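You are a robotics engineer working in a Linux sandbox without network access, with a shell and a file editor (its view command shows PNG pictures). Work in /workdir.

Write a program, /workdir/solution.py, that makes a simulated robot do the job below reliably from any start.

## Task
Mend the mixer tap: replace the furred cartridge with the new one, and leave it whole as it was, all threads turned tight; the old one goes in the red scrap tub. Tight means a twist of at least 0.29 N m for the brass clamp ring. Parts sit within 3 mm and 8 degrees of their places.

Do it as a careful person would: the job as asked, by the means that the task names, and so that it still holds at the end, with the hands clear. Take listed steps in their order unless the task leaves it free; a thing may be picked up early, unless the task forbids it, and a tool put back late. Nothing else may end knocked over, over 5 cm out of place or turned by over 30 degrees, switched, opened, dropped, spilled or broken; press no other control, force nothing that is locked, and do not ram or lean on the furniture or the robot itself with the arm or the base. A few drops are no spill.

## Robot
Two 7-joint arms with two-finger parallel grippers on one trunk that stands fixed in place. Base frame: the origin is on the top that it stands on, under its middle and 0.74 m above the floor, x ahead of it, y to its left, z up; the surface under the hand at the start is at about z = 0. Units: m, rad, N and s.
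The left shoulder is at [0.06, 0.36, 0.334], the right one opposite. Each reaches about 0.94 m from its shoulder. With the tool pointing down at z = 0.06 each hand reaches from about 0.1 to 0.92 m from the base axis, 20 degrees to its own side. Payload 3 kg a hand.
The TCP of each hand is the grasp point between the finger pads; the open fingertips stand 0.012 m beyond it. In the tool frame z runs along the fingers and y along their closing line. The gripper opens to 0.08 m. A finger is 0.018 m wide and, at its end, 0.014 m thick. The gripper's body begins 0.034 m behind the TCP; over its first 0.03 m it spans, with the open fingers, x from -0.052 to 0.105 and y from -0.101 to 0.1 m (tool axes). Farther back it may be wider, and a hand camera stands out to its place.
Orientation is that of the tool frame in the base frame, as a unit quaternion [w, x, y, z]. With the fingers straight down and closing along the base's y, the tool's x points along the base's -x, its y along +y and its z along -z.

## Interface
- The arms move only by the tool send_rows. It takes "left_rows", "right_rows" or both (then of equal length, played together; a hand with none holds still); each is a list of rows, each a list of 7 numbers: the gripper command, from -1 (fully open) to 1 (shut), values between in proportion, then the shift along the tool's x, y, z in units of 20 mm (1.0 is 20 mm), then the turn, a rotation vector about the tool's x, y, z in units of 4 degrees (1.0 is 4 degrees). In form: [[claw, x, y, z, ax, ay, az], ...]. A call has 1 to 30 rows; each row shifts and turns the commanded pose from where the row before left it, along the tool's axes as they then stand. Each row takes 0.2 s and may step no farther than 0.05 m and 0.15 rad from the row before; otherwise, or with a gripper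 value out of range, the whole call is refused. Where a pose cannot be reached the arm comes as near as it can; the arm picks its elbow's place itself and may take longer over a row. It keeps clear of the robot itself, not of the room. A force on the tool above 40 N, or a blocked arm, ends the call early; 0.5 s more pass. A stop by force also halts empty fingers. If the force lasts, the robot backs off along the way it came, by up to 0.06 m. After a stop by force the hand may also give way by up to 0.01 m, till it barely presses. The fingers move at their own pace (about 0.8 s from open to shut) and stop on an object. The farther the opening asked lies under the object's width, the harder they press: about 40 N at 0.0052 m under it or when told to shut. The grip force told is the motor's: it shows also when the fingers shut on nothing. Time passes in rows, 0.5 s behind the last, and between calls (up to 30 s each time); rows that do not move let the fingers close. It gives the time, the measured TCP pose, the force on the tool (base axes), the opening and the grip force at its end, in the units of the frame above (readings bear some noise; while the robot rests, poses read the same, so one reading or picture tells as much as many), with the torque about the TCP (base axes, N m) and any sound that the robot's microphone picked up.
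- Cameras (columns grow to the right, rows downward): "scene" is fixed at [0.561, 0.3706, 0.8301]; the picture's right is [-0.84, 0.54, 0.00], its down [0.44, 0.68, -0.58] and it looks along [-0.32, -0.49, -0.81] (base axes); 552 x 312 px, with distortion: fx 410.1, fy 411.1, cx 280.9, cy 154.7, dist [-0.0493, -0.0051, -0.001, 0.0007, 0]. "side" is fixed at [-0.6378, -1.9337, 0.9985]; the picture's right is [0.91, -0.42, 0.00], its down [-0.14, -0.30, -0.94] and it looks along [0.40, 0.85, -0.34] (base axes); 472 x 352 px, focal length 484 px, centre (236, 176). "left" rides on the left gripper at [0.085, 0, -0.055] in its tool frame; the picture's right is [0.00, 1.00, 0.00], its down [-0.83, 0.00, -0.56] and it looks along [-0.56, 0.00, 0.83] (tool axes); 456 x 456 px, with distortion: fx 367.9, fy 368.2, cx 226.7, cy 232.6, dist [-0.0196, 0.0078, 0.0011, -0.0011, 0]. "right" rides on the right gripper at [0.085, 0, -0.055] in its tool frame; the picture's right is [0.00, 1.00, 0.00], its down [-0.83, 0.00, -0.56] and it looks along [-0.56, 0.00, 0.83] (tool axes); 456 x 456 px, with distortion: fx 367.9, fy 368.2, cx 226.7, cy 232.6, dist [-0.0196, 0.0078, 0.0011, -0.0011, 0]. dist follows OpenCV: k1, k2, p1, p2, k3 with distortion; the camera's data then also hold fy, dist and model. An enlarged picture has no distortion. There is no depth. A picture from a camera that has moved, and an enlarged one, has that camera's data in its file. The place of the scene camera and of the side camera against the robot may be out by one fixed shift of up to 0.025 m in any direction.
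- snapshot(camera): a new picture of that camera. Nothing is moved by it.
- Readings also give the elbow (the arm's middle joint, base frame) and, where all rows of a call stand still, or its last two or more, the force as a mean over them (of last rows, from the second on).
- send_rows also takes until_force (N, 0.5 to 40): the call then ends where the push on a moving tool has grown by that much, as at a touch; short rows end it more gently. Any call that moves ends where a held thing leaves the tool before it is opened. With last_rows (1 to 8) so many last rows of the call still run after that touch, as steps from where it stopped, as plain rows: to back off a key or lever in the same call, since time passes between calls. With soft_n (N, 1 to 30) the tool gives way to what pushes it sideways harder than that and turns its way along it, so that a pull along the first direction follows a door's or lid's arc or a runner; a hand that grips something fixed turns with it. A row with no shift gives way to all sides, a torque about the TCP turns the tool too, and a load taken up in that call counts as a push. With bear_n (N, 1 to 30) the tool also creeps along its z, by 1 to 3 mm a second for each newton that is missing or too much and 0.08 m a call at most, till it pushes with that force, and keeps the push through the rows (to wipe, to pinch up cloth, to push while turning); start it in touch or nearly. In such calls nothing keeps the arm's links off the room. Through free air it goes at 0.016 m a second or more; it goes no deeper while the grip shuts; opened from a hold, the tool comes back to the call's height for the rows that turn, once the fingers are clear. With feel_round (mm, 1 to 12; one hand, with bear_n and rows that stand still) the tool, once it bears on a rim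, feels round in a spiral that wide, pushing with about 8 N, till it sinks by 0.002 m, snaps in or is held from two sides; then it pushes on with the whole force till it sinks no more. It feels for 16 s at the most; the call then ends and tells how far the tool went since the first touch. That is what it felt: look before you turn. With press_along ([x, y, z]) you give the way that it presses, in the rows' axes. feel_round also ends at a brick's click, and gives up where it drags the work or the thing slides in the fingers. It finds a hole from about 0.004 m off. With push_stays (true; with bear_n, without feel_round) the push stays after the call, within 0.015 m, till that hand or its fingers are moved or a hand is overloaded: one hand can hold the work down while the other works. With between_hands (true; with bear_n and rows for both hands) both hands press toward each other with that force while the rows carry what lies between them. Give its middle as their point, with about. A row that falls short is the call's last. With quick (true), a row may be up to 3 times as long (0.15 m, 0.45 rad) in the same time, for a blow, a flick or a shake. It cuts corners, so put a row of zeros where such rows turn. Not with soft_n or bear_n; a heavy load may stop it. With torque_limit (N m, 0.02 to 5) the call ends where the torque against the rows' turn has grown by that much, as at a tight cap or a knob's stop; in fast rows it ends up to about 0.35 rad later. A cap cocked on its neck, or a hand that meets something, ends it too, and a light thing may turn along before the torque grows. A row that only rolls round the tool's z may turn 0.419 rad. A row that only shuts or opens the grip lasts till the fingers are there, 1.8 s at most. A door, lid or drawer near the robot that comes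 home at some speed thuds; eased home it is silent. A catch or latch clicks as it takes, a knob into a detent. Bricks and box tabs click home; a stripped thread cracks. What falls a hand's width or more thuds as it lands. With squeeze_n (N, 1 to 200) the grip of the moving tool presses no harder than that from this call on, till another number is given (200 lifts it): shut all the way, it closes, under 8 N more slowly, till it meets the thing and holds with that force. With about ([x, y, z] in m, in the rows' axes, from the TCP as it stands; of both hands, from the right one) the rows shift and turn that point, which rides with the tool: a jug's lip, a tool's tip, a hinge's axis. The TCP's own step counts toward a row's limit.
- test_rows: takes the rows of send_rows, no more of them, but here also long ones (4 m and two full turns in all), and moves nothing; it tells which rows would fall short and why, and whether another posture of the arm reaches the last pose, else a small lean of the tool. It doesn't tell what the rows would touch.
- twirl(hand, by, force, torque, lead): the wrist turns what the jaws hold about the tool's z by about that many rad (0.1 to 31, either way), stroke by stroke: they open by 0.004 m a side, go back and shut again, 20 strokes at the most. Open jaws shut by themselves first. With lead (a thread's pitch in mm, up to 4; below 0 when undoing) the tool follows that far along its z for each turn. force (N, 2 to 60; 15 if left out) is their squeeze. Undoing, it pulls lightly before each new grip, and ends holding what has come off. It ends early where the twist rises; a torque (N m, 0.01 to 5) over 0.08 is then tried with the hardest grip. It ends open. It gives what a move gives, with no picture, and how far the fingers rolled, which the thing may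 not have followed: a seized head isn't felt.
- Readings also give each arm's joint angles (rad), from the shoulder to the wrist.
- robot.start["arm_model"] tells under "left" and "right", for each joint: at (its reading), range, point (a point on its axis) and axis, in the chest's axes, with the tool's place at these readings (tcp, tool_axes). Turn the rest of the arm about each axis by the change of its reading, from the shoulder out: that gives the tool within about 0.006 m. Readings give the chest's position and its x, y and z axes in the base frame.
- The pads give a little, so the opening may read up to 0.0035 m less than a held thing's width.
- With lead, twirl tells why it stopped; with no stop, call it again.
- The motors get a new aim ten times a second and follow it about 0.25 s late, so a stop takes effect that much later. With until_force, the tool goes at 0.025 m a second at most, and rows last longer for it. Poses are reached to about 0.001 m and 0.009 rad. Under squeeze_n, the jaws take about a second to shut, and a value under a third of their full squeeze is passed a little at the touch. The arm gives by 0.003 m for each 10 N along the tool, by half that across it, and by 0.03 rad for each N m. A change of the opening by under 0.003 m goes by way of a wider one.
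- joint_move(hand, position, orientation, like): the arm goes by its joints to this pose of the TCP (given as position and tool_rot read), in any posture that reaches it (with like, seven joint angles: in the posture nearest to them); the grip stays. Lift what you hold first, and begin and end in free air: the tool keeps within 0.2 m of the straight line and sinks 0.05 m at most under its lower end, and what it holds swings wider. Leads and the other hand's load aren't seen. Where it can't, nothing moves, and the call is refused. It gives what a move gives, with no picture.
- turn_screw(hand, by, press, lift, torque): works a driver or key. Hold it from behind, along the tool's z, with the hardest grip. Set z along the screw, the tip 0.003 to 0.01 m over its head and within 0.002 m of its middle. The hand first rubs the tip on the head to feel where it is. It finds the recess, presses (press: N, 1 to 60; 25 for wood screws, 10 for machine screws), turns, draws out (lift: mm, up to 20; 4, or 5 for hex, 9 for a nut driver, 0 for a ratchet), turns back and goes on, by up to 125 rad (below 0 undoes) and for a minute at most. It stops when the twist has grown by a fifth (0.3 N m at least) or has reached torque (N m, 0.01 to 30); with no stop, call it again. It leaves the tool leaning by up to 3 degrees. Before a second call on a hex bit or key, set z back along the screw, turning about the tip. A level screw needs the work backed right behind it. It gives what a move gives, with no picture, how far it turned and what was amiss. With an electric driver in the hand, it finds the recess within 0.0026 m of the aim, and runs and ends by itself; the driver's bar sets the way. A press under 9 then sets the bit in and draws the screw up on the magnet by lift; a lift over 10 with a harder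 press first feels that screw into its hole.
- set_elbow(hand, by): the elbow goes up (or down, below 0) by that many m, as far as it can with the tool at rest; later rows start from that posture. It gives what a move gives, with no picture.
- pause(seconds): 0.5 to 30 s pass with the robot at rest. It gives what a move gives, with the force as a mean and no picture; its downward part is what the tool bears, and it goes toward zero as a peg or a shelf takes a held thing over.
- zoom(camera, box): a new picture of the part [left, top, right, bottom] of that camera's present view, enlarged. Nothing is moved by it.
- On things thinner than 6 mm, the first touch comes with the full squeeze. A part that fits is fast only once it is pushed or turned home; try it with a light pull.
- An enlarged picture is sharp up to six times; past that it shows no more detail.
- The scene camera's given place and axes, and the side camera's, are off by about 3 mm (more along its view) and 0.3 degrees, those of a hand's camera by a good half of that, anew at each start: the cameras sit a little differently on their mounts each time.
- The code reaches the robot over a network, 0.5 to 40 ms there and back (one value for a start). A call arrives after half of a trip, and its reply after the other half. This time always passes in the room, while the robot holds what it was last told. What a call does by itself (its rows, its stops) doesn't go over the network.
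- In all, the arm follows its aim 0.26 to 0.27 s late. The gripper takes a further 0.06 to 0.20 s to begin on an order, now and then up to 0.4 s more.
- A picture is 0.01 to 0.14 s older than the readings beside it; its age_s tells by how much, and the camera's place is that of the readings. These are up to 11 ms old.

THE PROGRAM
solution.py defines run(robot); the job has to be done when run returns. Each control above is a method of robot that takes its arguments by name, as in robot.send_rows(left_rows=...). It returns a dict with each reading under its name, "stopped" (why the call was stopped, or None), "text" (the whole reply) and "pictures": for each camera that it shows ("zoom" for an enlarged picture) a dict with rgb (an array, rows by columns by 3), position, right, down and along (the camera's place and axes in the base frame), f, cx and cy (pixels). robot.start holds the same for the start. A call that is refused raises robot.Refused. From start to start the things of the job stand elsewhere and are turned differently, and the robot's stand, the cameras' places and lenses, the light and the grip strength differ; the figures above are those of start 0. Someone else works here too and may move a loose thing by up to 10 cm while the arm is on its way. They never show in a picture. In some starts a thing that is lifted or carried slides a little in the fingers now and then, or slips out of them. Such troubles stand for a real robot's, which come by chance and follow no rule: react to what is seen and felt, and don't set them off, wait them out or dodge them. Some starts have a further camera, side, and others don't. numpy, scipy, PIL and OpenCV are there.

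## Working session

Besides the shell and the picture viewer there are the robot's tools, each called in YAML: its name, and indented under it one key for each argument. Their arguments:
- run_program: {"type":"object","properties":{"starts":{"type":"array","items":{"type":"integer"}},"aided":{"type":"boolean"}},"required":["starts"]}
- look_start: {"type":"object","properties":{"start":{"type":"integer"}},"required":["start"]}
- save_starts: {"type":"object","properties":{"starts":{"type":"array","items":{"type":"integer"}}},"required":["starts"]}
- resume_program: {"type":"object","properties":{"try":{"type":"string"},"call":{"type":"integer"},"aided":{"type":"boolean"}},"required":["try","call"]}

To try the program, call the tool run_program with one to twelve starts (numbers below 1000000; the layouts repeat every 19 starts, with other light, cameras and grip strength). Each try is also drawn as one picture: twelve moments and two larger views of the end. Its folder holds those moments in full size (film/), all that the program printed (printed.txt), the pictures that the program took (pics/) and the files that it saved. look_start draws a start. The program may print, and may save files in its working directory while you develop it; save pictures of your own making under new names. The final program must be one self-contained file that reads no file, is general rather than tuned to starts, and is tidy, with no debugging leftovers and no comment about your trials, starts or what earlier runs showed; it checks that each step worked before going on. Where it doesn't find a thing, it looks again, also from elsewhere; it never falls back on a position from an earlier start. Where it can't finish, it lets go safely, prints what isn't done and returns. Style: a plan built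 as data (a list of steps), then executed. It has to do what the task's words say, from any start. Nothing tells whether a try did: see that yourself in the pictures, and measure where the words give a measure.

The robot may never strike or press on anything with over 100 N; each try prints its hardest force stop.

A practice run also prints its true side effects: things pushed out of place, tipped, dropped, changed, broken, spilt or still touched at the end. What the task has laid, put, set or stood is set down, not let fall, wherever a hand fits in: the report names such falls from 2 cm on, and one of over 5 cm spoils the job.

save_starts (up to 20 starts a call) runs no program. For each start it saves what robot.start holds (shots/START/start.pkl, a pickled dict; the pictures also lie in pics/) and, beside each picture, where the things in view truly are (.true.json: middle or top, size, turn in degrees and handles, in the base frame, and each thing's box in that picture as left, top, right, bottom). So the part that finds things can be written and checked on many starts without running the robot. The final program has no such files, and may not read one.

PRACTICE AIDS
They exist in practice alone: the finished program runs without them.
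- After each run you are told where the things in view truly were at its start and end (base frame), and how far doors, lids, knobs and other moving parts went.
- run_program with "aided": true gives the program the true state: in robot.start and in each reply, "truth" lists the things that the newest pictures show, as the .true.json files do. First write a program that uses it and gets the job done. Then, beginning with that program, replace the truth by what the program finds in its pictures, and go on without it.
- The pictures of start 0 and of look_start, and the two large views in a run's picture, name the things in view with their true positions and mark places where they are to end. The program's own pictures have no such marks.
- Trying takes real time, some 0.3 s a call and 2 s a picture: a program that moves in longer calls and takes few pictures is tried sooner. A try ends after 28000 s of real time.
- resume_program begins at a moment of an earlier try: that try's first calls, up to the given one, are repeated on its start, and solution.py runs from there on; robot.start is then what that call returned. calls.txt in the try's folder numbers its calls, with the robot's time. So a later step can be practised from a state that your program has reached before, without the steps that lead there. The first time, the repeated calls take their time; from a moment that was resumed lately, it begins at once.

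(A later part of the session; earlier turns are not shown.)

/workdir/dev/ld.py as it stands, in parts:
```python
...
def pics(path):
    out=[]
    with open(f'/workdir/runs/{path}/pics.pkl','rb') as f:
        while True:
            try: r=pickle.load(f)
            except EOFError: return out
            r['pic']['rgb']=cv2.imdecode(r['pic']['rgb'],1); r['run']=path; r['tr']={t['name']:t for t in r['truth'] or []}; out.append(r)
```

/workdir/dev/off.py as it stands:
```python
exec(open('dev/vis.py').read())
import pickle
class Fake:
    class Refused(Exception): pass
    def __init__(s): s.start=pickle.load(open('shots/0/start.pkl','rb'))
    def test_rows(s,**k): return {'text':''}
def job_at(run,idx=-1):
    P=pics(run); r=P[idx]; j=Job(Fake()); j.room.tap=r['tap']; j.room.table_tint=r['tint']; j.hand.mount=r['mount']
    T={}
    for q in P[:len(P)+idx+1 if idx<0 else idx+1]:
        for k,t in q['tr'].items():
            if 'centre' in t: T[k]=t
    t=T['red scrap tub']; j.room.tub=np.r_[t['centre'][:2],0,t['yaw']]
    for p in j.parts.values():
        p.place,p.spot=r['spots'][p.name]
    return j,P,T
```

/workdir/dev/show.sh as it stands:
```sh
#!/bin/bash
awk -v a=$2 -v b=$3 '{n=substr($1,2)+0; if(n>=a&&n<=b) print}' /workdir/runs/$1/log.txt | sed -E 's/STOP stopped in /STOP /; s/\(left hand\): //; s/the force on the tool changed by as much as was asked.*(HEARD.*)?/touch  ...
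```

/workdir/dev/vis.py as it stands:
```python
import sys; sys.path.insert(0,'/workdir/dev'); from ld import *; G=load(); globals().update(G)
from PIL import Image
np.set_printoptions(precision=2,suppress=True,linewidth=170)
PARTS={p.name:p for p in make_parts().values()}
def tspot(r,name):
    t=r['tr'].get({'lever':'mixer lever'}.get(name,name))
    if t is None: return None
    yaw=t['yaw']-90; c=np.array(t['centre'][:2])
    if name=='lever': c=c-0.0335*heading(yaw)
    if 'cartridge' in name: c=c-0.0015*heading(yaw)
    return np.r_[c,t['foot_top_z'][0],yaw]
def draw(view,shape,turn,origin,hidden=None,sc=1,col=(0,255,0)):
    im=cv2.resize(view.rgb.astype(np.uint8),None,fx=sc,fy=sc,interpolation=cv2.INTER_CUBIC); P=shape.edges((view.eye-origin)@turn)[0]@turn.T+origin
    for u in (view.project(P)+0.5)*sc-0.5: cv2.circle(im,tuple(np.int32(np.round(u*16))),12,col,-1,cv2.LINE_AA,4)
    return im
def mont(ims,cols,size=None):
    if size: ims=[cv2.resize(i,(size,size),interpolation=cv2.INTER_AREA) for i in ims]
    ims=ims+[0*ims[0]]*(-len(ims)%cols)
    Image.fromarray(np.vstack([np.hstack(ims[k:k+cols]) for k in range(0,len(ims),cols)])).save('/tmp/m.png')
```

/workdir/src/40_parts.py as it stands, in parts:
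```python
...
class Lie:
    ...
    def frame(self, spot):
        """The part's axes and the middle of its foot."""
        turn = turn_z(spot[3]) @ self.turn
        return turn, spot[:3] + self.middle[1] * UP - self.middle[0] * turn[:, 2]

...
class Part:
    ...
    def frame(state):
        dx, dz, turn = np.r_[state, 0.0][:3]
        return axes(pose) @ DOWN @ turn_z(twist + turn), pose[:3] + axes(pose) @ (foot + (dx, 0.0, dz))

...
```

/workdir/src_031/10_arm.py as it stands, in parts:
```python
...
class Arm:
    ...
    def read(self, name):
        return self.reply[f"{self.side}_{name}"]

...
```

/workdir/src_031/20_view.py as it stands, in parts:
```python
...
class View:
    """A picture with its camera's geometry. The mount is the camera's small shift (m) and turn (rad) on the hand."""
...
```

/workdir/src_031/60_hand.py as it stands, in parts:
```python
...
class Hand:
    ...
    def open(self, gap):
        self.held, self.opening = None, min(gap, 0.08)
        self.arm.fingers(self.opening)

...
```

```bash
cd /workdir; dev/show.sh 032_start47 25 800 215 | grep -E "##|recog|MOVED|bear" | sed -E 's/was \[[^]]*\]//; s/\(array.*\), /tilt /' | cut -c1-170
```

```text
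[29 30s] ## drop lever
[41 53s] MOVED mixer lever [0.331, -0.082, 0.146] -> [0.217, -0.122, 0.017] -15.0 tilt 0
[48 60s] recognise lever at [ 0.3008 -0.0588] score 0.3 lie 0 [ 0.2274 -0.0873 0.014 -116.537 ]  true [0.217, -0.122, 0.017] tilt 0)
[49 60s] recognise lever at [0.3773 0.0597] score 0.31 lie 2 [ 0.3793 0.0523 0.014 -180.5889]  true [0.217, -0.122, 0.017] tilt 0)
[50 60s] recognise lever at [ 0.2243 -0.0888] score 0.67 lie 0 [ 0.225 -0.0902 0. -104.4563]  true [0.217, -0.122, 0.017] tilt 0)
[50 60s] ## RESULT lever tilt 0)
[50 60s] ## drop dome
[62 96s] MOVED chrome dome [0.345, -0.058, 0.127] -> [0.247, -0.162, 0.029] 6.0 tilt 132
[63 98s] MOVED chrome dome [0.247, -0.162, 0.029] -> [0.256, -0.14, 0.017] 14.0 tilt 180
[69 102s] recognise chrome dome at [ 0.3708 -0.051 ] score 0.38 lie 2 [ 0.3657 -0.0579 0.014 -89.9833]  true [0.256, -0.14, 0.017] tilt 180)
[70 102s] recognise chrome dome at [ 0.3078 -0.0525] score 0.39 lie 2 [ 0.3109 -0.058 0.014 -89.8722]  true [0.256, -0.14, 0.017] tilt 180)
[71 102s] recognise chrome dome at [ 0.2733 -0.147 ] score 0.4 lie 1 [ 0.2547 -0.1419 0. 0. ]  true [0.256, -0.14, 0.017] tilt 180)
[72 102s] recognise chrome dome at [0.3798 0.063 ] score 0.32 lie 2 [ 0.3658 0.0544 0.014 91.0167]  true [0.256, -0.14, 0.017] tilt 180)
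[73 102s] recognise chrome dome at [0.2343 0.0045] score 0.31 lie 2 [ 0.2334 0.0053 0. 86.6611]  true [0.256, -0.14, 0.017] tilt 180)
[74 102s] recognise chrome dome at [ 0.3123 -0.285 ] score 0.22 lie 2 [ 0.3176 -0.2958 0. 94.4611]  true [0.256, -0.14, 0.017] tilt 180)
[79 110s] recognise chrome dome at [ 0.3752 -0.0452] score 0.33 lie 2 [ 0.371 -0.0581 0.014 -90.1556]  true [0.256, -0.14, 0.017] tilt 180)
[80 110s] recognise chrome dome at [ 0.3092 -0.0527] score 0.35 lie 2 [ 0.3142 -0.0582 0.014 -89.75 ]  true [0.256, -0.14, 0.017] tilt 180)
[81 110s] recognise chrome dome at [0.3752 0.0508] score 0.31 lie 2 [ 0.3817 0.0458 0.014 -1.1889]  true [0.256, -0.14, 0.017] tilt 180)
[82 110s] recognise chrome dome at [0.3017 0.0628] score 0.22 lie 2 [ 0.3139 0.0534 0.014 87.3056]  true [0.256, -0.14, 0.017] tilt 180)
[83 110s] recognise chrome dome at [0.2312 0.0028] score 0.33 lie 2 [ 0.2281 0.0042 0. 87.05 ]  true [0.256, -0.14, 0.017] tilt 180)
[84 110s] recognise chrome dome at [ 0.3992 -0.3182] score 0.27 lie 2 [ 0.4111 -0.327 0. 87.75 ]  true [0.256, -0.14, 0.017] tilt 180)
[88 119s] recognise chrome dome at [ 0.289 -0.0141] score 0.4 lie 2 [ 0.2842 -0.0094 0.014 -88.2111]  true [0.256, -0.14, 0.017] tilt 180)
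[89 119s] recognise chrome dome at [ 0.2365 -0.0156] score 0.42 lie 2 [ 0.2412 -0.015 0. -88.5333]  true [0.256, -0.14, 0.017] tilt 180)
[90 119s] recognise chrome dome at [0.3715 0.0564] score 0.38 lie 2 [0.3811 0.0543 0.014 1.2222]  true [0.256, -0.14, 0.017] tilt 180)
[91 119s] recognise chrome dome at [ 0.4045 -0.2811] score 0.22 lie 2 [ 0.3928 -0.2885 0. 149.7278]  true [0.256, -0.14, 0.017] tilt 180)
[92 119s] recognise chrome dome at [0.5005 0.1899] score 0.24 lie 2 [ 0.4918 0.1819 0. 14.1111]  true [0.256, -0.14, 0.017] tilt 180)
[93 119s] recognise chrome dome at [0.04 0.0264] score 0.17 lie 2 [ 0.0249 0.0198 0. -54.0722]  true [0.256, -0.14, 0.017] tilt 180)
[97 130s] recognise chrome dome at [0.3793 0.0607] score 0.27 lie 2 [ 0.3621 0.0526 0.014 91.5111]  true [0.256, -0.14, 0.017] tilt 180)
[98 130s] recognise chrome dome at [0.2413 0.0097] score 0.44 lie 2 [ 0.2576 0.0095 0. 88.5 ]  true [0.256, -0.14, 0.017] tilt 180)
[99 130s] recognise chrome dome at [ 0.2653 -0.1553] score 0.46 lie 1 [ 0.2561 -0.1409 0. 0. ]  true [0.256, -0.14, 0.017] tilt 180)
[100 130s] recognise chrome dome at [ 0.5383 -0.1838] score 0.35 lie 2 [ 0.5526 -0.1711 0. 172.2556]  true [0.256, -0.14, 0.017] tilt 180)
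[101 130s] recognise chrome dome at [ 0.0343 -0.0323] score 0.23 lie 2 [ 0.0184 -0.0348 0. 88.5333]  true [0.256, -0.14, 0.017] tilt 180)
[102 130s] recognise chrome dome at [-0.0782 0.0682] score 0.18 lie 2 [ -0.0731 0.0726 0. 163.8 ]  true [0.256, -0.14, 0.017] tilt 180)
[102 130s] ## RESULT chrome dome tilt 180)
[102 130s] ## drop stop ring
[114 154s] MOVED red stop ring [0.345, -0.048, 0.134] -> [0.346, -0.066, 0.017] 67.0 tilt 179
[121 159s] recognise red stop ring at [ 0.3472 -0.068 ] score 0.89 lie 0 [ 0.3456 -0.0656 0.014 0. ]  true [0.346, -0.066, 0.017] tilt 180)
[131 171s] recognise chrome dome at [ 0.2928 -0.0599] score 0.31 lie 2 [ 0.2938 -0.0722 0.014 89.3167]  true [0.256, -0.14, 0.017] tilt 180)
[132 171s] recognise chrome dome at [ 0.3153 -0.2699] score 0.2 lie 2 [ 0.3245 -0.2826 0. 83.2556]  true [0.256, -0.14, 0.017] tilt 180)
[133 171s] recognise chrome dome at [ 0.3333 -0.3014] score 0.19 lie 2 [ 0.323 -0.2867 0. 83.3389]  true [0.256, -0.14, 0.017] tilt 180)
[134 171s] recognise chrome dome at [ 0.4353 -0.0689] score 0.19 lie 2 [ 0.4308 -0.0691 0. -175.2 ]  true [0.256, -0.14, 0.017] tilt 180)
[139 178s] recognise chrome dome at [ 0.2607 -0.1435] score 0.33 lie 1 [ 0.2557 -0.1407 0. 0. ]  true [0.256, -0.14, 0.017] tilt 180)
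[140 178s] recognise chrome dome at [ 0.3012 -0.046 ] score 0.28 lie 2 [ 0.2941 -0.0552 0.014 -1.1444]  true [0.256, -0.14, 0.017] tilt 180)
[141 178s] recognise chrome dome at [ 0.3717 -0.0475] score 0.27 lie 2 [ 0.3617 -0.0554 0.014 9.8611]  true [0.256, -0.14, 0.017] tilt 180)
[142 178s] recognise chrome dome at [ 0.4707 -0.235 ] score 0.18 lie 2 [ 0.483 -0.2421 0. 143.0722]  true [0.256, -0.14, 0.017] tilt 180)
[143 178s] recognise chrome dome at [ 0.1662 -0.364 ] score 0.19 lie 2 [ 0.1541 -0.3664 0. 15.1278]  true [0.256, -0.14, 0.017] tilt 180)
[144 178s] recognise chrome dome at [ 0.1677 -0.4195] score 0.2 lie 2 [ 0.1702 -0.4105 0. 121.3222]  true [0.256, -0.14, 0.017] tilt 180)
[149 189s] recognise chrome dome at [ 0.2577 -0.1445] score 0.37 lie 1 [ 0.2549 -0.1407 0. 0. ]  true [0.256, -0.14, 0.017] tilt 180)
[150 189s] recognise chrome dome at [ 0.3042 -0.0485] score 0.22 lie 2 [ 0.3074 -0.0505 0.014 86.4556]  true [0.256, -0.14, 0.017] tilt 180)
[151 189s] recognise chrome dome at [0.2382 0.019 ] score 0.32 lie 2 [ 0.2429 0.0169 0. 88.3389]  true [0.256, -0.14, 0.017] tilt 180)
[152 189s] recognise chrome dome at [ 0.0432 -0.0275] score 0.17 lie 2 [ 0.0279 -0.0172 0. 66.3278]  true [0.256, -0.14, 0.017] tilt 180)
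[153 189s] recognise chrome dome at [ 0.2697 -0.4235] score 0.21 lie 2 [ 0.285 -0.4378 0. 82.5333]  true [0.256, -0.14, 0.017] tilt 180)
[154 189s] recognise chrome dome at [ 0.2442 -0.4925] score 0.34 lie 2 [ 0.248 -0.4884 0. 45.0667]  true [0.256, -0.14, 0.017] tilt 180)
[158 200s] recognise chrome dome at [ 0.2737 -0.1421] score 0.41 lie 1 [ 0.2548 -0.1419 0. 0. ]  true [0.256, -0.14, 0.017] tilt 180)
[159 200s] recognise chrome dome at [ 0.2377 -0.0146] score 0.42 lie 2 [ 0.2411 -0.0144 0. -87.0889]  true [0.256, -0.14, 0.017] tilt 180)
[160 200s] recognise chrome dome at [0.3712 0.0559] score 0.39 lie 2 [ 0.3809 0.0536 0.014 -0.1278]  true [0.256, -0.14, 0.017] tilt 180)
[161 200s] recognise chrome dome at [0.0397 0.0274] score 0.17 lie 2 [ 0.0238 0.0209 0. -51.2056]  true [0.256, -0.14, 0.017] tilt 180)
[162 200s] recognise chrome dome at [-0.0038 0.0394] score 0.17 lie 2 [ -0.0061 0.0269 0. -91.7611]  true [0.256, -0.14, 0.017] tilt 180)
[163 200s] recognise chrome dome at [0.5002 0.1909] score 0.25 lie 2 [ 0.4918 0.1821 0. 14.2167]  true [0.256, -0.14, 0.017] tilt 180)
[169 214s] recognise chrome dome at [ 0.2919 -0.0589] score 0.31 lie 2 [ 0.2871 -0.0744 0.014 91.9 ]  true [0.256, -0.14, 0.017] tilt 180)
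[170 214s] recognise chrome dome at [ 0.3159 -0.2719] score 0.25 lie 2 [ 0.331 -0.2702 0. -38.1778]  true [0.256, -0.14, 0.017] tilt 180)
[171 214s] recognise chrome dome at [ 0.3369 -0.3064] score 0.19 lie 2 [ 0.3247 -0.2904 0. 84.25 ]  true [0.256, -0.14, 0.017] tilt 180)
[172 214s] recognise chrome dome at [ 0.4329 -0.0709] score 0.2 lie 2 [ 0.4337 -0.0701 0. -175.6167]  true [0.256, -0.14, 0.017] tilt 180)
[177 221s] recognise chrome dome at [ 0.2645 -0.1558] score 0.35 lie 1 [ 0.2557 -0.141 0. 0. ]  true [0.256, -0.14, 0.017] tilt 180)
[178 221s] recognise chrome dome at [ 0.302 -0.0463] score 0.25 lie 2 [ 0.294 -0.0556 0.014 -1.1111]  true [0.256, -0.14, 0.017] tilt 180)
[179 221s] recognise chrome dome at [ 0.371 -0.0463] score 0.26 lie 2 [ 0.3623 -0.0554 0.014 6.7278]  true [0.256, -0.14, 0.017] tilt 180)
[180 221s] recognise chrome dome at [ 0.4685 -0.2383] score 0.19 lie 2 [ 0.4806 -0.2455 0. 143.0389]  true [0.256, -0.14, 0.017] tilt 180)
[181 221s] recognise chrome dome at [ 0.1625 -0.3658] score 0.21 lie 2 [ 0.1556 -0.3688 0. -184.2778]  true [0.256, -0.14, 0.017] tilt 180)
[182 221s] recognise chrome dome at [ 0.5045 -0.2893] score 0.23 lie 2 [ 0.4956 -0.2819 0. 102.8 ]  true [0.256, -0.14, 0.017] tilt 180)
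[188 234s] recognise chrome dome at [ 0.2585 -0.1444] score 0.38 lie 1 [ 0.255 -0.1404 0. 0. ]  true [0.256, -0.14, 0.017] tilt 180)
[189 234s] recognise chrome dome at [ 0.3035 -0.0484] score 0.2 lie 2 [ 0.3006 -0.057 0.014 -180.0778]  true [0.256, -0.14, 0.017] tilt 180)
[190 234s] recognise chrome dome at [0.239 0.0206] score 0.32 lie 2 [ 0.2433 0.018 0. 88.4278]  true [0.256, -0.14, 0.017] tilt 180)
[191 234s] recognise chrome dome at [ 0.0455 -0.0259] score 0.15 lie 2 [ 0.03 -0.014 0. 69.3222]  true [0.256, -0.14, 0.017] tilt 180)
[192 234s] recognise chrome dome at [ 0.269 -0.4234] score 0.21 lie 2 [ 0.2834 -0.4381 0. 82.1889]  true [0.256, -0.14, 0.017] tilt 180)
[193 234s] recognise chrome dome at [ 0.242 -0.4924] score 0.33 lie 2 [ 0.247 -0.4873 0. 41.8444]  true [0.256, -0.14, 0.017] tilt 180)
[197 244s] recognise chrome dome at [ 0.2372 -0.0144] score 0.41 lie 2 [ 0.2413 -0.0146 0. -87.2278]  true [0.256, -0.14, 0.017] tilt 180)
[198 244s] recognise chrome dome at [ 0.3797 -0.3084] score 0.21 lie 2 [ 0.3674 -0.3153 0. 152.0944]  true [0.256, -0.14, 0.017] tilt 180)
[199 244s] recognise chrome dome at [0.3737 0.0561] score 0.35 lie 2 [0.3813 0.0583 0.014 0.7833]  true [0.256, -0.14, 0.017] tilt 180)
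[200 244s] recognise chrome dome at [0.0362 0.0276] score 0.18 lie 2 [ 0.0181 0.0317 0. -89.4556]  true [0.256, -0.14, 0.017] tilt 180)
[201 244s] recognise chrome dome at [-0.0013 0.0396] score 0.24 lie 2 [ -0.0057 0.0312 0. -89.55 ]  true [0.256, -0.14, 0.017] tilt 180)
[202 244s] recognise chrome dome at [0.5012 0.1896] score 0.24 lie 2 [ 0.4921 0.182 0. 14.25 ]  true [0.256, -0.14, 0.017] tilt 180)
[206 253s] recognise chrome dome at [ 0.2668 -0.1528] score 0.47 lie 1 [ 0.2558 -0.1405 0. 0. ]  true [0.256, -0.14, 0.017] tilt 180)
[207 253s] recognise chrome dome at [0.2413 0.0107] score 0.46 lie 2 [ 0.2574 0.0098 0. 89.2944]  true [0.256, -0.14, 0.017] tilt 180)
[208 253s] recognise chrome dome at [0.3793 0.0617] score 0.21 lie 2 [ 0.3619 0.0541 0.014 93.2722]  true [0.256, -0.14, 0.017] tilt 180)
[209 253s] recognise chrome dome at [ 0.0343 -0.0313] score 0.24 lie 2 [ 0.0209 -0.0346 0. 88.8444]  true [0.256, -0.14, 0.017] tilt 180)
[210 253s] recognise chrome dome at [ 0.5368 -0.1828] score 0.35 lie 2 [ 0.5522 -0.1708 0. 172.3556]  true [0.256, -0.14, 0.017] tilt 180)
[211 253s] recognise chrome dome at [-0.0797 0.0692] score 0.2 lie 2 [ -0.0655 0.0716 0. 170.6333]  true [0.256, -0.14, 0.017] tilt 180)
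[217 266s] recognise chrome dome at [ 0.2914 -0.0595] score 0.3 lie 2 [ 0.2872 -0.0741 0.014 92.3611]  true [0.256, -0.14, 0.017] tilt 180)
[218 266s] recognise chrome dome at [ 0.3169 -0.271 ] score 0.26 lie 2 [ 0.3327 -0.2677 0. 128.7722]  true [0.256, -0.14, 0.017] tilt 180)
[219 266s] recognise chrome dome at [ 0.3334 -0.301 ] score 0.19 lie 2 [ 0.3228 -0.2861 0. 83.7167]  true [0.256, -0.14, 0.017] tilt 180)
[220 266s] recognise chrome dome at [ 0.4369 -0.0685] score 0.18 lie 2 [ 0.4281 -0.0686 0. -175.35 ]  true [0.256, -0.14, 0.017] tilt 180)
[225 273s] recognise chrome dome at [ 0.2658 -0.1548] score 0.35 lie 1 [ 0.2557 -0.1406 0. 0. ]  true [0.256, -0.14, 0.017] tilt 180)
[226 273s] recognise chrome dome at [ 0.3018 -0.0453] score 0.25 lie 2 [ 0.2941 -0.0553 0.014 -1.25 ]  true [0.256, -0.14, 0.017] tilt 180)
[227 273s] recognise chrome dome at [ 0.3708 -0.0468] score 0.26 lie 2 [ 0.3618 -0.0554 0.014 9.6111]  true [0.256, -0.14, 0.017] tilt 180)
[228 273s] recognise chrome dome at [ 0.4713 -0.2358] score 0.22 lie 2 [ 0.4803 -0.2401 0. 29.6833]  true [0.256, -0.14, 0.017] tilt 180)
[229 273s] recognise chrome dome at [ 0.1653 -0.3648] score 0.2 lie 2 [ 0.1575 -0.3674 0. -184.25 ]  true [0.256, -0.14, 0.017] tilt 180)
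[230 273s] recognise chrome dome at [ 0.1653 -0.4203] score 0.19 lie 2 [ 0.1695 -0.4129 0. 120.5667]  true [0.256, -0.14, 0.017] tilt 180)
[236 286s] recognise chrome dome at [ 0.2596 -0.1432] score 0.38 lie 1 [ 0.2552 -0.1405 0. 0. ]  true [0.256, -0.14, 0.017] tilt 180)
[237 286s] recognise chrome dome at [ 0.3031 -0.0487] score 0.22 lie 2 [ 0.3077 -0.0505 0.014 86.6944]  true [0.256, -0.14, 0.017] tilt 180)
[238 286s] recognise chrome dome at [ 0.3736 -0.0607] score 0.26 lie 2 [ 0.373 -0.0539 0.014 -0.0389]  true [0.256, -0.14, 0.017] tilt 180)
[239 286s] recognise chrome dome at [0.2386 0.0188] score 0.33 lie 2 [ 0.2435 0.0171 0. 88.85 ]  true [0.256, -0.14, 0.017] tilt 180)
[240 286s] recognise chrome dome at [ 0.0466 -0.0247] score 0.12 lie 1 [ 0.0416 -0.0166 0. 0. ]  true [0.256, -0.14, 0.017] tilt 180)
[241 286s] recognise chrome dome at [ 0.2701 -0.4222] score 0.21 lie 2 [ 0.2844 -0.4369 0. 81.8278]  true [0.256, -0.14, 0.017] tilt 180)
[245 295s] recognise chrome dome at [ 0.2736 -0.1424] score 0.42 lie 1 [ 0.255 -0.142 0. 0. ]  true [0.256, -0.14, 0.017] tilt 180)
[246 295s] recognise chrome dome at [ 0.2376 -0.0149] score 0.42 lie 2 [ 0.2415 -0.0149 0. -88.3889]  true [0.256, -0.14, 0.017] tilt 180)
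[247 295s] recognise chrome dome at [0.3711 0.0571] score 0.39 lie 2 [0.3811 0.0544 0.014 0.5611]  true [0.256, -0.14, 0.017] tilt 180)
[248 295s] recognise chrome dome at [0.0366 0.0286] score 0.17 lie 2 [ 0.0254 0.0199 0. -54.15 ]  true [0.256, -0.14, 0.017] tilt 180)
[249 295s] recognise chrome dome at [-0.0024 0.0391] score 0.21 lie 2 [ -0.0096 0.0267 0. -91.75 ]  true [0.256, -0.14, 0.017] tilt 180)
[250 295s] recognise chrome dome at [0.5001 0.1906] score 0.24 lie 2 [ 0.492 0.1819 0. 14.1278]  true [0.256, -0.14, 0.017] tilt 180)
[256 309s] recognise chrome dome at [ 0.2904 -0.0587] score 0.3 lie 2 [ 0.2867 -0.0738 0.014 89.9278]  true [0.256, -0.14, 0.017] tilt 180)
[257 309s] recognise chrome dome at [ 0.3144 -0.2732] score 0.23 lie 2 [ 0.3265 -0.2785 0. -125.1111]  true [0.256, -0.14, 0.017] tilt 180)
[258 309s] recognise chrome dome at [ 0.3324 -0.3047] score 0.19 lie 2 [ 0.3223 -0.29 0. 83.8222]  true [0.256, -0.14, 0.017] tilt 180)
[259 309s] recognise chrome dome at [ 0.4344 -0.0707] score 0.2 lie 2 [ 0.4315 -0.071 0. -175.7 ]  true [0.256, -0.14, 0.017] tilt 180)
[264 316s] recognise chrome dome at [ 0.2674 -0.1543] score 0.36 lie 1 [ 0.2555 -0.1409 0. 0. ]  true [0.256, -0.14, 0.017] tilt 180)
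[265 316s] recognise chrome dome at [ 0.3004 -0.0463] score 0.26 lie 2 [ 0.2938 -0.0558 0.014 -1. ]  true [0.256, -0.14, 0.017] tilt 180)
< truncated lines 116-206 >
...nise chrome dome at [0.2393 0.0197] score 0.3 lie 2 [ 0.2432 0.0159 0. 87.9056]  true [0.256, -0.14, 0.017] tilt 180)
[454 539s] recognise chrome dome at [ 0.0458 -0.0253] score 0.15 lie 2 [ 0.03 -0.0141 0. 68.9333]  true [0.256, -0.14, 0.017] tilt 180)
[455 539s] recognise chrome dome at [ 0.2693 -0.4228] score 0.21 lie 2 [ 0.2842 -0.4381 0. 82.4 ]  true [0.256, -0.14, 0.017] tilt 180)
[456 539s] recognise chrome dome at [ 0.2423 -0.4933] score 0.34 lie 2 [ 0.247 -0.4888 0. 44.6611]  true [0.256, -0.14, 0.017] tilt 180)
[460 547s] recognise chrome dome at [ 0.2377 -0.015 ] score 0.42 lie 2 [ 0.2413 -0.015 0. -88.6833]  true [0.256, -0.14, 0.017] tilt 180)
[461 547s] recognise chrome dome at [0.3067 0.0555] score 0.24 lie 2 [ 0.2976 0.0531 0.014 -179.4667]  true [0.256, -0.14, 0.017] tilt 180)
[462 547s] recognise chrome dome at [0.3727 0.0555] score 0.39 lie 2 [0.3811 0.0533 0.014 0.4444]  true [0.256, -0.14, 0.017] tilt 180)
[463 547s] recognise chrome dome at [0.0427 0.0255] score 0.17 lie 2 [ 0.0239 0.0205 0. -56.9222]  true [0.256, -0.14, 0.017] tilt 180)
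[464 547s] recognise chrome dome at [-0.0023 0.039 ] score 0.25 lie 2 [ -0.009 0.026 0. -87.1778]  true [0.256, -0.14, 0.017] tilt 180)
[465 547s] recognise chrome dome at [0.5002 0.1905] score 0.24 lie 2 [ 0.4919 0.1819 0. 14.0278]  true [0.256, -0.14, 0.017] tilt 180)
[469 557s] recognise chrome dome at [ 0.2648 -0.1554] score 0.47 lie 1 [ 0.2557 -0.1409 0. 0. ]  true [0.256, -0.14, 0.017] tilt 180)
[470 557s] recognise chrome dome at [0.2408 0.0096] score 0.42 lie 2 [ 0.2573 0.0093 0. 90.3556]  true [0.256, -0.14, 0.017] tilt 180)
[471 557s] recognise chrome dome at [0.3788 0.0576] score 0.28 lie 2 [ 0.3692 0.0427 0.014 -2.5556]  true [0.256, -0.14, 0.017] tilt 180)
[472 557s] recognise chrome dome at [ 0.0338 -0.0324] score 0.23 lie 2 [ 0.018 -0.0349 0. 88.5833]  true [0.256, -0.14, 0.017] tilt 180)
[473 557s] recognise chrome dome at [ 0.5378 -0.1839] score 0.35 lie 2 [ 0.5555 -0.1711 0. 172.7889]  true [0.256, -0.14, 0.017] tilt 180)
[474 557s] recognise chrome dome at [-0.0787 0.0696] score 0.2 lie 2 [ -0.0655 0.0714 0. 170.45 ]  true [0.256, -0.14, 0.017] tilt 180)
[480 571s] recognise chrome dome at [ 0.3077 -0.0718] score 0.2 lie 2 [ 0.3084 -0.0707 0.014 180.4 ]  true [0.256, -0.14, 0.017] tilt 180)
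[481 571s] recognise chrome dome at [ 0.1967 -0.0133] score 0.24 lie 2 [ 0.1792 -0.0196 0. -27.4611]  true [0.256, -0.14, 0.017] tilt 180)
[482 571s] recognise chrome dome at [0.1772 0.0212] score 0.19 lie 2 [ 0.1862 0.0061 0. -93.3667]  true [0.256, -0.14, 0.017] tilt 180)
[483 571s] recognise chrome dome at [ 0.0737 -0.2128] score 0.21 lie 2 [ 0.0841 -0.2115 0.004 4.3167]  true [0.256, -0.14, 0.017] tilt 180)
[484 571s] recognise chrome dome at [ 0.0872 -0.0373] score 0.27 lie 1 [ 0.0811 -0.038 0. 0. ]  true [0.256, -0.14, 0.017] tilt 180)
[489 580s] recognise chrome dome at [ 0.2599 -0.1441] score 0.33 lie 1 [ 0.2557 -0.141 0. 0. ]  true [0.256, -0.14, 0.017] tilt 180)
[490 580s] recognise chrome dome at [ 0.3004 -0.0466] score 0.28 lie 2 [ 0.2941 -0.0537 0.014 -0.9778]  true [0.256, -0.14, 0.017] tilt 180)
[491 580s] recognise chrome dome at [ 0.3709 -0.0406] score 0.24 lie 2 [ 0.3623 -0.0557 0.014 -0.05 ]  true [0.256, -0.14, 0.017] tilt 180)
[492 580s] recognise chrome dome at [ 0.4714 -0.2371] score 0.22 lie 2 [ 0.4805 -0.2414 0. 29.5556]  true [0.256, -0.14, 0.017] tilt 180)
[493 580s] recognise chrome dome at [ 0.1639 -0.3661] score 0.22 lie 2 [ 0.158 -0.3698 0. -182.2556]  true [0.256, -0.14, 0.017] tilt 180)
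[494 580s] recognise chrome dome at [ 0.1654 -0.4216] score 0.23 lie 2 [ 0.1672 -0.4114 0. 118.6389]  true [0.256, -0.14, 0.017] tilt 180)
[499 589s] recognise chrome dome at [ 0.2594 -0.1433] score 0.38 lie 1 [ 0.255 -0.1406 0. 0. ]  true [0.256, -0.14, 0.017] tilt 180)
[500 589s] recognise chrome dome at [ 0.3044 -0.0488] score 0.19 lie 2 [ 0.3016 -0.0533 0.014 -178.4778]  true [0.256, -0.14, 0.017] tilt 180)
[501 589s] recognise chrome dome at [0.2399 0.0202] score 0.33 lie 2 [ 0.2433 0.0178 0. 88.2222]  true [0.256, -0.14, 0.017] tilt 180)
[502 589s] recognise chrome dome at [ 0.0464 -0.0248] score 0.13 lie 2 [ 0.0326 -0.0079 0. -110.7944]  true [0.256, -0.14, 0.017] tilt 180)
[503 589s] recognise chrome dome at [ 0.2684 -0.4238] score 0.22 lie 2 [ 0.2826 -0.4391 0. 81.6833]  true [0.256, -0.14, 0.017] tilt 180)
[504 589s] recognise chrome dome at [ 0.2414 -0.4943] score 0.33 lie 2 [ 0.2457 -0.4892 0. 44.0778]  true [0.256, -0.14, 0.017] tilt 180)
[508 597s] recognise chrome dome at [ 0.2747 -0.1418] score 0.34 lie 2 [ 0.2569 -0.1404 0. 63.4833]  true [0.256, -0.14, 0.017] tilt 180)
[509 597s] recognise chrome dome at [ 0.2372 -0.0143] score 0.42 lie 2 [ 0.2414 -0.0142 0. -87.5333]  true [0.256, -0.14, 0.017] tilt 180)
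[510 597s] recognise chrome dome at [0.3722 0.0577] score 0.39 lie 2 [ 0.3812 0.0537 0.014 -0.2389]  true [0.256, -0.14, 0.017] tilt 180)
[511 597s] recognise chrome dome at [0.0422 0.0262] score 0.14 lie 2 [ 0.0249 0.0201 0. -43.9611]  true [0.256, -0.14, 0.017] tilt 180)
[512 597s] recognise chrome dome at [-0.0028 0.0397] score 0.22 lie 2 [ -0.0101 0.0482 0. -89.8278]  true [0.256, -0.14, 0.017] tilt 180)
[513 597s] recognise chrome dome at [0.5012 0.1912] score 0.25 lie 2 [ 0.4921 0.1821 0. 14.4167]  true [0.256, -0.14, 0.017] tilt 180)
[517 606s] recognise chrome dome at [ 0.2666 -0.1537] score 0.47 lie 1 [ 0.2554 -0.1407 0. 0. ]  true [0.256, -0.14, 0.017] tilt 180)
[518 606s] recognise chrome dome at [0.2411 0.0083] score 0.46 lie 2 [ 0.2571 0.0095 0. 88.8222]  true [0.256, -0.14, 0.017] tilt 180)
[519 606s] recognise chrome dome at [0.3776 0.0608] score 0.2 lie 2 [ 0.3617 0.0525 0.014 93.1889]  true [0.256, -0.14, 0.017] tilt 180)
[520 606s] recognise chrome dome at [ 0.0341 -0.0322] score 0.23 lie 2 [ 0.0182 -0.0349 0. 89.5889]  true [0.256, -0.14, 0.017] tilt 180)
[521 606s] recognise chrome dome at [ 0.5366 -0.1837] score 0.32 lie 2 [ 0.5552 -0.171 0. 176.4944]  true [0.256, -0.14, 0.017] tilt 180)
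[522 606s] recognise chrome dome at [-0.0799 0.0698] score 0.2 lie 2 [ -0.0659 0.0714 0. 170.6056]  true [0.256, -0.14, 0.017] tilt 180)
[528 618s] recognise chrome dome at [ 0.2923 -0.0584] score 0.3 lie 2 [ 0.2862 -0.0731 0.014 87.8611]  true [0.256, -0.14, 0.017] tilt 180)
[529 618s] recognise chrome dome at [ 0.3823 -0.0764] score 0.21 lie 2 [ 0.3747 -0.0832 0.014 -142.5889]  true [0.256, -0.14, 0.017] tilt 180)
[530 618s] recognise chrome dome at [ 0.3163 -0.2714] score 0.21 lie 2 [ 0.3248 -0.2833 0. 82.7389]  true [0.256, -0.14, 0.017] tilt 180)
[531 618s] recognise chrome dome at [ 0.3343 -0.3029] score 0.17 lie 2 [ 0.3236 -0.2971 0. 134.7889]  true [0.256, -0.14, 0.017] tilt 180)
[532 618s] recognise chrome dome at [ 0.4348 -0.0689] score 0.21 lie 2 [ 0.433 -0.0683 0. -175.4278]  true [0.256, -0.14, 0.017] tilt 180)
[537 625s] recognise chrome dome at [ 0.2667 -0.1539] score 0.35 lie 1 [ 0.2558 -0.1406 0. 0. ]  true [0.256, -0.14, 0.017] tilt 180)
[538 625s] recognise chrome dome at [ 0.3012 -0.0459] score 0.28 lie 2 [ 0.2935 -0.0534 0.014 -0.1389]  true [0.256, -0.14, 0.017] tilt 180)
[539 625s] recognise chrome dome at [ 0.3702 -0.0459] score 0.21 lie 1 [ 0.3528 -0.0636 0.014 0. ]  true [0.256, -0.14, 0.017] tilt 180)
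[540 625s] recognise chrome dome at [ 0.4722 -0.2364] score 0.23 lie 2 [ 0.4816 -0.2407 0. 29.5056]  true [0.256, -0.14, 0.017] tilt 180)
[541 625s] recognise chrome dome at [ 0.1647 -0.3654] score 0.21 lie 2 [ 0.1543 -0.3686 0. 26.9278]  true [0.256, -0.14, 0.017] tilt 180)
[542 625s] recognise chrome dome at [ 0.1662 -0.4209] score 0.19 lie 2 [ 0.1736 -0.4185 0. 120.4167]  true [0.256, -0.14, 0.017] tilt 180)
[548 636s] recognise chrome dome at [ 0.2589 -0.1428] score 0.39 lie 1 [ 0.2547 -0.1407 0. 0. ]  true [0.256, -0.14, 0.017] tilt 180)
[549 636s] recognise chrome dome at [ 0.3039 -0.0498] score 0.2 lie 2 [ 0.3005 -0.0571 0.014 -179.8222]  true [0.256, -0.14, 0.017] tilt 180)
[550 636s] recognise chrome dome at [ 0.3714 -0.0543] score 0.25 lie 2 [ 0.3725 -0.0572 0.014 0.3444]  true [0.256, -0.14, 0.017] tilt 180)
[551 636s] recognise chrome dome at [0.2379 0.0192] score 0.32 lie 2 [ 0.2431 0.0177 0. 88.2278]  true [0.256, -0.14, 0.017] tilt 180)
[552 636s] recognise chrome dome at [ 0.0399 -0.0258] score 0.19 lie 2 [ 0.0261 -0.0199 0. 54.0167]  true [0.256, -0.14, 0.017] tilt 180)
[553 636s] recognise chrome dome at [ 0.2679 -0.4203] score 0.21 lie 2 [ 0.2822 -0.4358 0. 81.6167]  true [0.256, -0.14, 0.017] tilt 180)
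[557 644s] recognise chrome dome at [ 0.2743 -0.1429] score 0.31 lie 2 [ 0.2592 -0.1381 0. 83.0889]  true [0.256, -0.14, 0.017] tilt 180)
[558 644s] recognise chrome dome at [ 0.2368 -0.0154] score 0.41 lie 2 [ 0.2413 -0.0151 0. -89.0444]  true [0.256, -0.14, 0.017] tilt 180)
[559 644s] recognise chrome dome at [0.3718 0.0566] score 0.38 lie 2 [0.3811 0.0544 0.014 0.5 ]  true [0.256, -0.14, 0.017] tilt 180)
[560 644s] recognise chrome dome at [0.0373 0.0281] score 0.16 lie 2 [ 0.0217 0.0228 0. -44.3 ]  true [0.256, -0.14, 0.017] tilt 180)
[561 644s] recognise chrome dome at [-0.0032 0.0386] score 0.25 lie 2 [ -0.0101 0.0258 0. -86.8278]  true [0.256, -0.14, 0.017] tilt 180)
[562 644s] recognise chrome dome at [0.5008 0.1901] score 0.24 lie 2 [ 0.492 0.182 0. 13.95 ]  true [0.256, -0.14, 0.017] tilt 180)
[566 653s] recognise chrome dome at [ 0.264 -0.1555] score 0.47 lie 1 [ 0.2557 -0.1407 0. 0. ]  true [0.256, -0.14, 0.017] tilt 180)
[567 653s] recognise chrome dome at [0.2415 0.011 ] score 0.45 lie 2 [ 0.2573 0.0096 0. 89.35 ]  true [0.256, -0.14, 0.017] tilt 180)
[568 653s] recognise chrome dome at [0.3795 0.059 ] score 0.28 lie 2 [ 0.3692 0.0429 0.014 -2.5333]  true [0.256, -0.14, 0.017] tilt 180)
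[569 653s] recognise chrome dome at [ 0.0345 -0.031 ] score 0.24 lie 2 [ 0.0202 -0.0346 0. 88.5889]  true [0.256, -0.14, 0.017] tilt 180)
[570 653s] recognise chrome dome at [ 0.537 -0.184] score 0.34 lie 2 [ 0.5556 -0.1708 0. 172.6222]  true [0.256, -0.14, 0.017] tilt 180)
[571 653s] recognise chrome dome at [-0.0795 0.0695] score 0.2 lie 2 [ -0.0654 0.0716 0. 170.05 ]  true [0.256, -0.14, 0.017] tilt 180)
[577 666s] recognise chrome dome at [ 0.2914 -0.059 ] score 0.31 lie 2 [ 0.2865 -0.0733 0.014 87.7667]  true [0.256, -0.14, 0.017] tilt 180)
[578 666s] recognise chrome dome at [ 0.3169 -0.272 ] score 0.21 lie 2 [ 0.3254 -0.2841 0. 82.7 ]  true [0.256, -0.14, 0.017] tilt 180)
[579 666s] recognise chrome dome at [ 0.3349 -0.302 ] score 0.18 lie 2 [ 0.3239 -0.2882 0. 84.1833]  true [0.256, -0.14, 0.017] tilt 180)
[580 666s] recognise chrome dome at [ 0.4339 -0.0695] score 0.19 lie 2 [ 0.4317 -0.0686 0. -175.8278]  true [0.256, -0.14, 0.017] tilt 180)
[585 673s] recognise chrome dome at [ 0.2656 -0.1546] score 0.36 lie 1 [ 0.2558 -0.1407 0. 0. ]  true [0.256, -0.14, 0.017] tilt 180)
[586 673s] recognise chrome dome at [ 0.3016 -0.0466] score 0.25 lie 2 [ 0.2941 -0.0554 0.014 -1.1444]  true [0.256, -0.14, 0.017] tilt 180)
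[587 673s] recognise chrome dome at [ 0.3706 -0.0466] score 0.24 lie 1 [ 0.35 -0.061 0.014 0. ]  true [0.256, -0.14, 0.017] tilt 180)
[588 673s] recognise chrome dome at [ 0.4696 -0.2356] score 0.22 lie 2 [ 0.4794 -0.2399 0. 29.7667]  true [0.256, -0.14, 0.017] tilt 180)
[589 673s] recognise chrome dome at [ 0.1636 -0.3646] score 0.2 lie 2 [ 0.159 -0.3678 0. -179.2389]  true [0.256, -0.14, 0.017] tilt 180)
[590 673s] recognise chrome dome at [ 0.5056 -0.2866] score 0.24 lie 2 [ 0.496 -0.2797 0. 102.8778]  true [0.256, -0.14, 0.017] tilt 180)
[596 684s] recognise chrome dome at [ 0.2584 -0.1441] score 0.39 lie 1 [ 0.2549 -0.1404 0. 0. ]  true [0.256, -0.14, 0.017] tilt 180)
[597 684s] recognise chrome dome at [ 0.3034 -0.0481] score 0.2 lie 2 [ 0.3009 -0.0566 0.014 -177.3444]  true [0.256, -0.14, 0.017] tilt 180)
[598 684s] recognise chrome dome at [ 0.3769 -0.0676] score 0.26 lie 2 [ 0.3727 -0.0538 0.014 -0.0333]  true [0.256, -0.14, 0.017] tilt 180)
[599 684s] recognise chrome dome at [0.2389 0.0194] score 0.32 lie 2 [ 0.2432 0.0179 0. 88.0278]  true [0.256, -0.14, 0.017] tilt 180)
[600 684s] recognise chrome dome at [ 0.0454 -0.0256] score 0.14 lie 2 [ 0.0305 -0.0131 0. 70.6 ]  true [0.256, -0.14, 0.017] tilt 180)
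[601 684s] recognise chrome dome at [ 0.2689 -0.4231] score 0.21 lie 2 [ 0.2843 -0.4377 0. 81.9111]  true [0.256, -0.14, 0.017] tilt 180)
[605 694s] recognise chrome dome at [ 0.2744 -0.1417] score 0.32 lie 2 [ 0.26 -0.1375 0. 86.4889]  true [0.256, -0.14, 0.017] tilt 180)
[606 694s] recognise chrome dome at [ 0.2369 -0.0142] score 0.42 lie 2 [ 0.2414 -0.0147 0. -88.15 ]  true [0.256, -0.14, 0.017] tilt 180)
[607 694s] recognise chrome dome at [ 0.3794 -0.3082] score 0.2 lie 2 [ 0.3666 -0.3154 0. 152.1667]  true [0.256, -0.14, 0.017] tilt 180)
[608 694s] recognise chrome dome at [0.3704 0.0563] score 0.35 lie 2 [0.3812 0.0584 0.014 0.3944]  true [0.256, -0.14, 0.017] tilt 180)
[609 694s] recognise chrome dome at [0.0434 0.0248] score 0.14 lie 2 [ 0.031 0.0103 0. 14.6833]  true [0.256, -0.14, 0.017] tilt 180)
[610 694s] recognise chrome dome at [0.5009 0.1898] score 0.25 lie 2 [ 0.4922 0.1821 0. 14.0056]  true [0.256, -0.14, 0.017] tilt 180)
[614 703s] recognise chrome dome at [ 0.2632 -0.1561] score 0.47 lie 1 [ 0.2559 -0.141 0. 0. ]  true [0.256, -0.14, 0.017] tilt 180)
[615 703s] recognise chrome dome at [0.2422 0.0104] score 0.45 lie 2 [ 0.2574 0.0093 0. 88.5 ]  true [0.256, -0.14, 0.017] tilt 180)
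[616 703s] recognise chrome dome at [0.3802 0.0614] score 0.22 lie 2 [ 0.3621 0.0537 0.014 93.1389]  true [0.256, -0.14, 0.017] tilt 180)
[617 703s] recognise chrome dome at [ 0.0352 -0.0301] score 0.24 lie 2 [ 0.0164 -0.035 0. 89.2 ]  true [0.256, -0.14, 0.017] tilt 180)
[618 703s] recognise chrome dome at [ 0.0127 -0.0406] score 0.29 lie 2 [-0.0014 -0.0347 0. 91.3556]  true [0.256, -0.14, 0.017] tilt 180)
[619 703s] recognise chrome dome at [-0.0788 0.0689] score 0.2 lie 2 [ -0.0654 0.0712 0. 170.7556]  true [0.256, -0.14, 0.017] tilt 180)
[619 703s] ## the chrome dome does not stay in one place
[619 703s] ## FAILED red stop ring
[620 710s] ## drop clamp ring
[680 814s] MOVED brass clamp ring [0.346, 0.055, 0.12] -> [0.348, 0.073, 0.02] -132.0 tilt 0
[687 821s] recognise brass clamp ring at [0.35 0.0726] score 0.84 lie 0 [0.3483 0.0727 0.014 0. ]  true [0.348, 0.073, 0.02] tilt 0)
[695 831s] recognise brass clamp ring at [0.3499 0.0558] score 0.56 lie 0 [0.3478 0.0758 0.014 0. ]  true [0.348, 0.073, 0.02] tilt 0)
[713 856s] ## RESULT brass clamp ring tilt 0)
[713 856s] ## drop old cartridge
[733 884s] MOVED furred cartridge [0.339, 0.0, 0.117] -> [0.344, 0.052, 0.048] -113.0 tilt 0
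[734 884s] recognise furred cartridge at [0.344 0.0546] score 0.66 lie 0 [0.3451 0.0512 0.014 0. ]  true [0.344, 0.052, 0.048] tilt 0)
[743 894s] recognise furred cartridge at [0.3478 0.0656] score 0.53 lie 0 [0.3456 0.0541 0.014 0. ]  true [0.344, 0.052, 0.048] tilt 0)
[756 915s] ## RESULT furred cartridge tilt 0)
[756 915s] ## The tap is mended.
```

```bash
cd /workdir; dev/show.sh 032_start43 178 187 150 | grep -v test: ; dev/show.sh 032_start43 293 351 150 | grep -v test:; cat > /tmp/a.py <<'E'
exec(open('dev/off.py').read())
ims=[]
dome=PARTS['chrome dome']
for run,ns in (('032_start43',(73,83,151,158)),('032_start47',(71,99,139,149))):
    for r in pics(run):
        if r['n'] in ns and r['kind']=='zoom':
            v=View(r['pic'],r['mount']); t=r['tr'].get('chrome dome')
            if t is None: continue
            ims.append(draw(v,dome.lies[1].shape,*dome.lies[1].frame(np.r_[t['centre'][:2],0,0])))
mont(ims,4,400)
E
python3 /tmp/a.py
```

```text
[178 230s] send 1 fingers [0.3645 0.0858 0.4906] [-45.1 27.8 -0. ] F [-0.22, -0.09, 0.12] T -0.01 gap 0.0776 
[179 232s] send 1 fingers [0.3645 0.0858 0.4906] [-45.1 27.8 -0. ] F [-0.17, -0.2, 0.03] T 0.01 gap 0.0636 
[180 233s] send 1 fingers [0.3645 0.0858 0.4906] [-45.1 27.8 -0. ] F [0.25, 0.11, -0.28] T -0.01 gap 0.0775 
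[181 234s] send 1 fingers [0.3645 0.0858 0.4905] [-45.1 27.8 -0. ] F [-0.17, 0.24, 0.15] T 0.02 gap 0.0634 
[182 236s] send 1 fingers [0.3644 0.0858 0.4905] [-45.1 27.8 -0. ] F [0.23, 0.05, -0.15] T 0.0 gap 0.0001 ('gf', 32.9) 
[184 244s] send 15 [0.3624 0.0113 0.0956] [-38.4 25.2 -0.1] F [0.0, 0.3, -0.6] T -0.01 gap 0.0001 q[-0.2 0.7 1. 2.2 -0.6 1.1 0.6] 
[185 247s] send 13 {'until_force': 3.0} [0.344 0.0226 0.0478] [-38.5 25. -0.1] F [0.1, 0.4, 0.4] T 0.02 gap 0.0001 
[186 250s] send 13 {'until_force': 3.0} [0.3395 0.0261 0.0359] [-38.4 25. -0.2] F [0.5, -0.4, 1.1] T 0.02 gap 0.0001 
[187 252s] send 6 [0.3586 0.0107 0.0896] [-38.4 24.9 -0.1] F [-0.2, 0.2, -1.3] T 0.02 gap 0.0001 q[-0.2 0.7 1. 2.2 -0.6 1.1 0.6] 
[187 252s] ## no way to the red stop ring
[293 420s] recognise brass clamp ring at [0.3461 0.1574] score 0.84 lie 0 [0.3436 0.1565 0.014 0. ] was [ 0.3445 0.1549 -0.0003 0. ] true [0.344, 0.15
[294 422s] send 1 fingers [0.3536 0.1478 0.2803] [-35.8 18.9 0.1] F [0.16, -0.06, -0.03] T 0.0 gap 0.0709 
[295 423s] send 1 fingers [0.3536 0.1479 0.2803] [-35.8 18.9 0.1] F [0.03, 0.0, 0.1] T 0.02 gap 0.0571 
[296 424s] send 1 fingers [0.3536 0.1478 0.2803] [-35.8 18.9 0.1] F [-0.2, 0.09, 0.15] T 0.0 gap 0.0713 
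[297 426s] send 1 fingers [0.3536 0.1478 0.2802] [-35.8 18.9 0.1] F [-0.05, -0.05, -0.3] T 0.01 gap 0.0572 
[298 428s] send 1 fingers [0.3536 0.1478 0.2802] [-35.8 18.9 0.1] F [-0.09, -0.28, -0.16] T 0.0 gap 0.0 ('gf', 32.5) 
[348 437s] send 17 [0.3483 0.1895 0.1042] [44.7 25.2 0.1] F [-0.4, 1.0, -0.1] T 0.0 gap 0.0 q[-1.3 0.4 1.5 2.8 -0. 0.5 1.1] 
[349 440s] send 13 {'until_force': 3.0} [0.3327 0.1733 0.0547] [44.6 25.1 0. ] F [0.1, 0.5, -0.8] T 0.0 gap 0.0 
[350 443s] send 13 {'until_force': 3.0} [0.3279 0.17 0.0431] [44.6 25.1 0. ] F [0.9, -0.1, 1.0] T 0.01 gap 0.0 
[351 445s] send 6 [0.3486 0.189 0.0976] [44.6 25. -0. ] F [0.3, 0.5, -0.5] T 0.0 gap 0.0 q[-1.2 0.4 1.5 2.8 -0. 0.5 1.1] 
[351 445s] ## no way to the brass clamp ring
```

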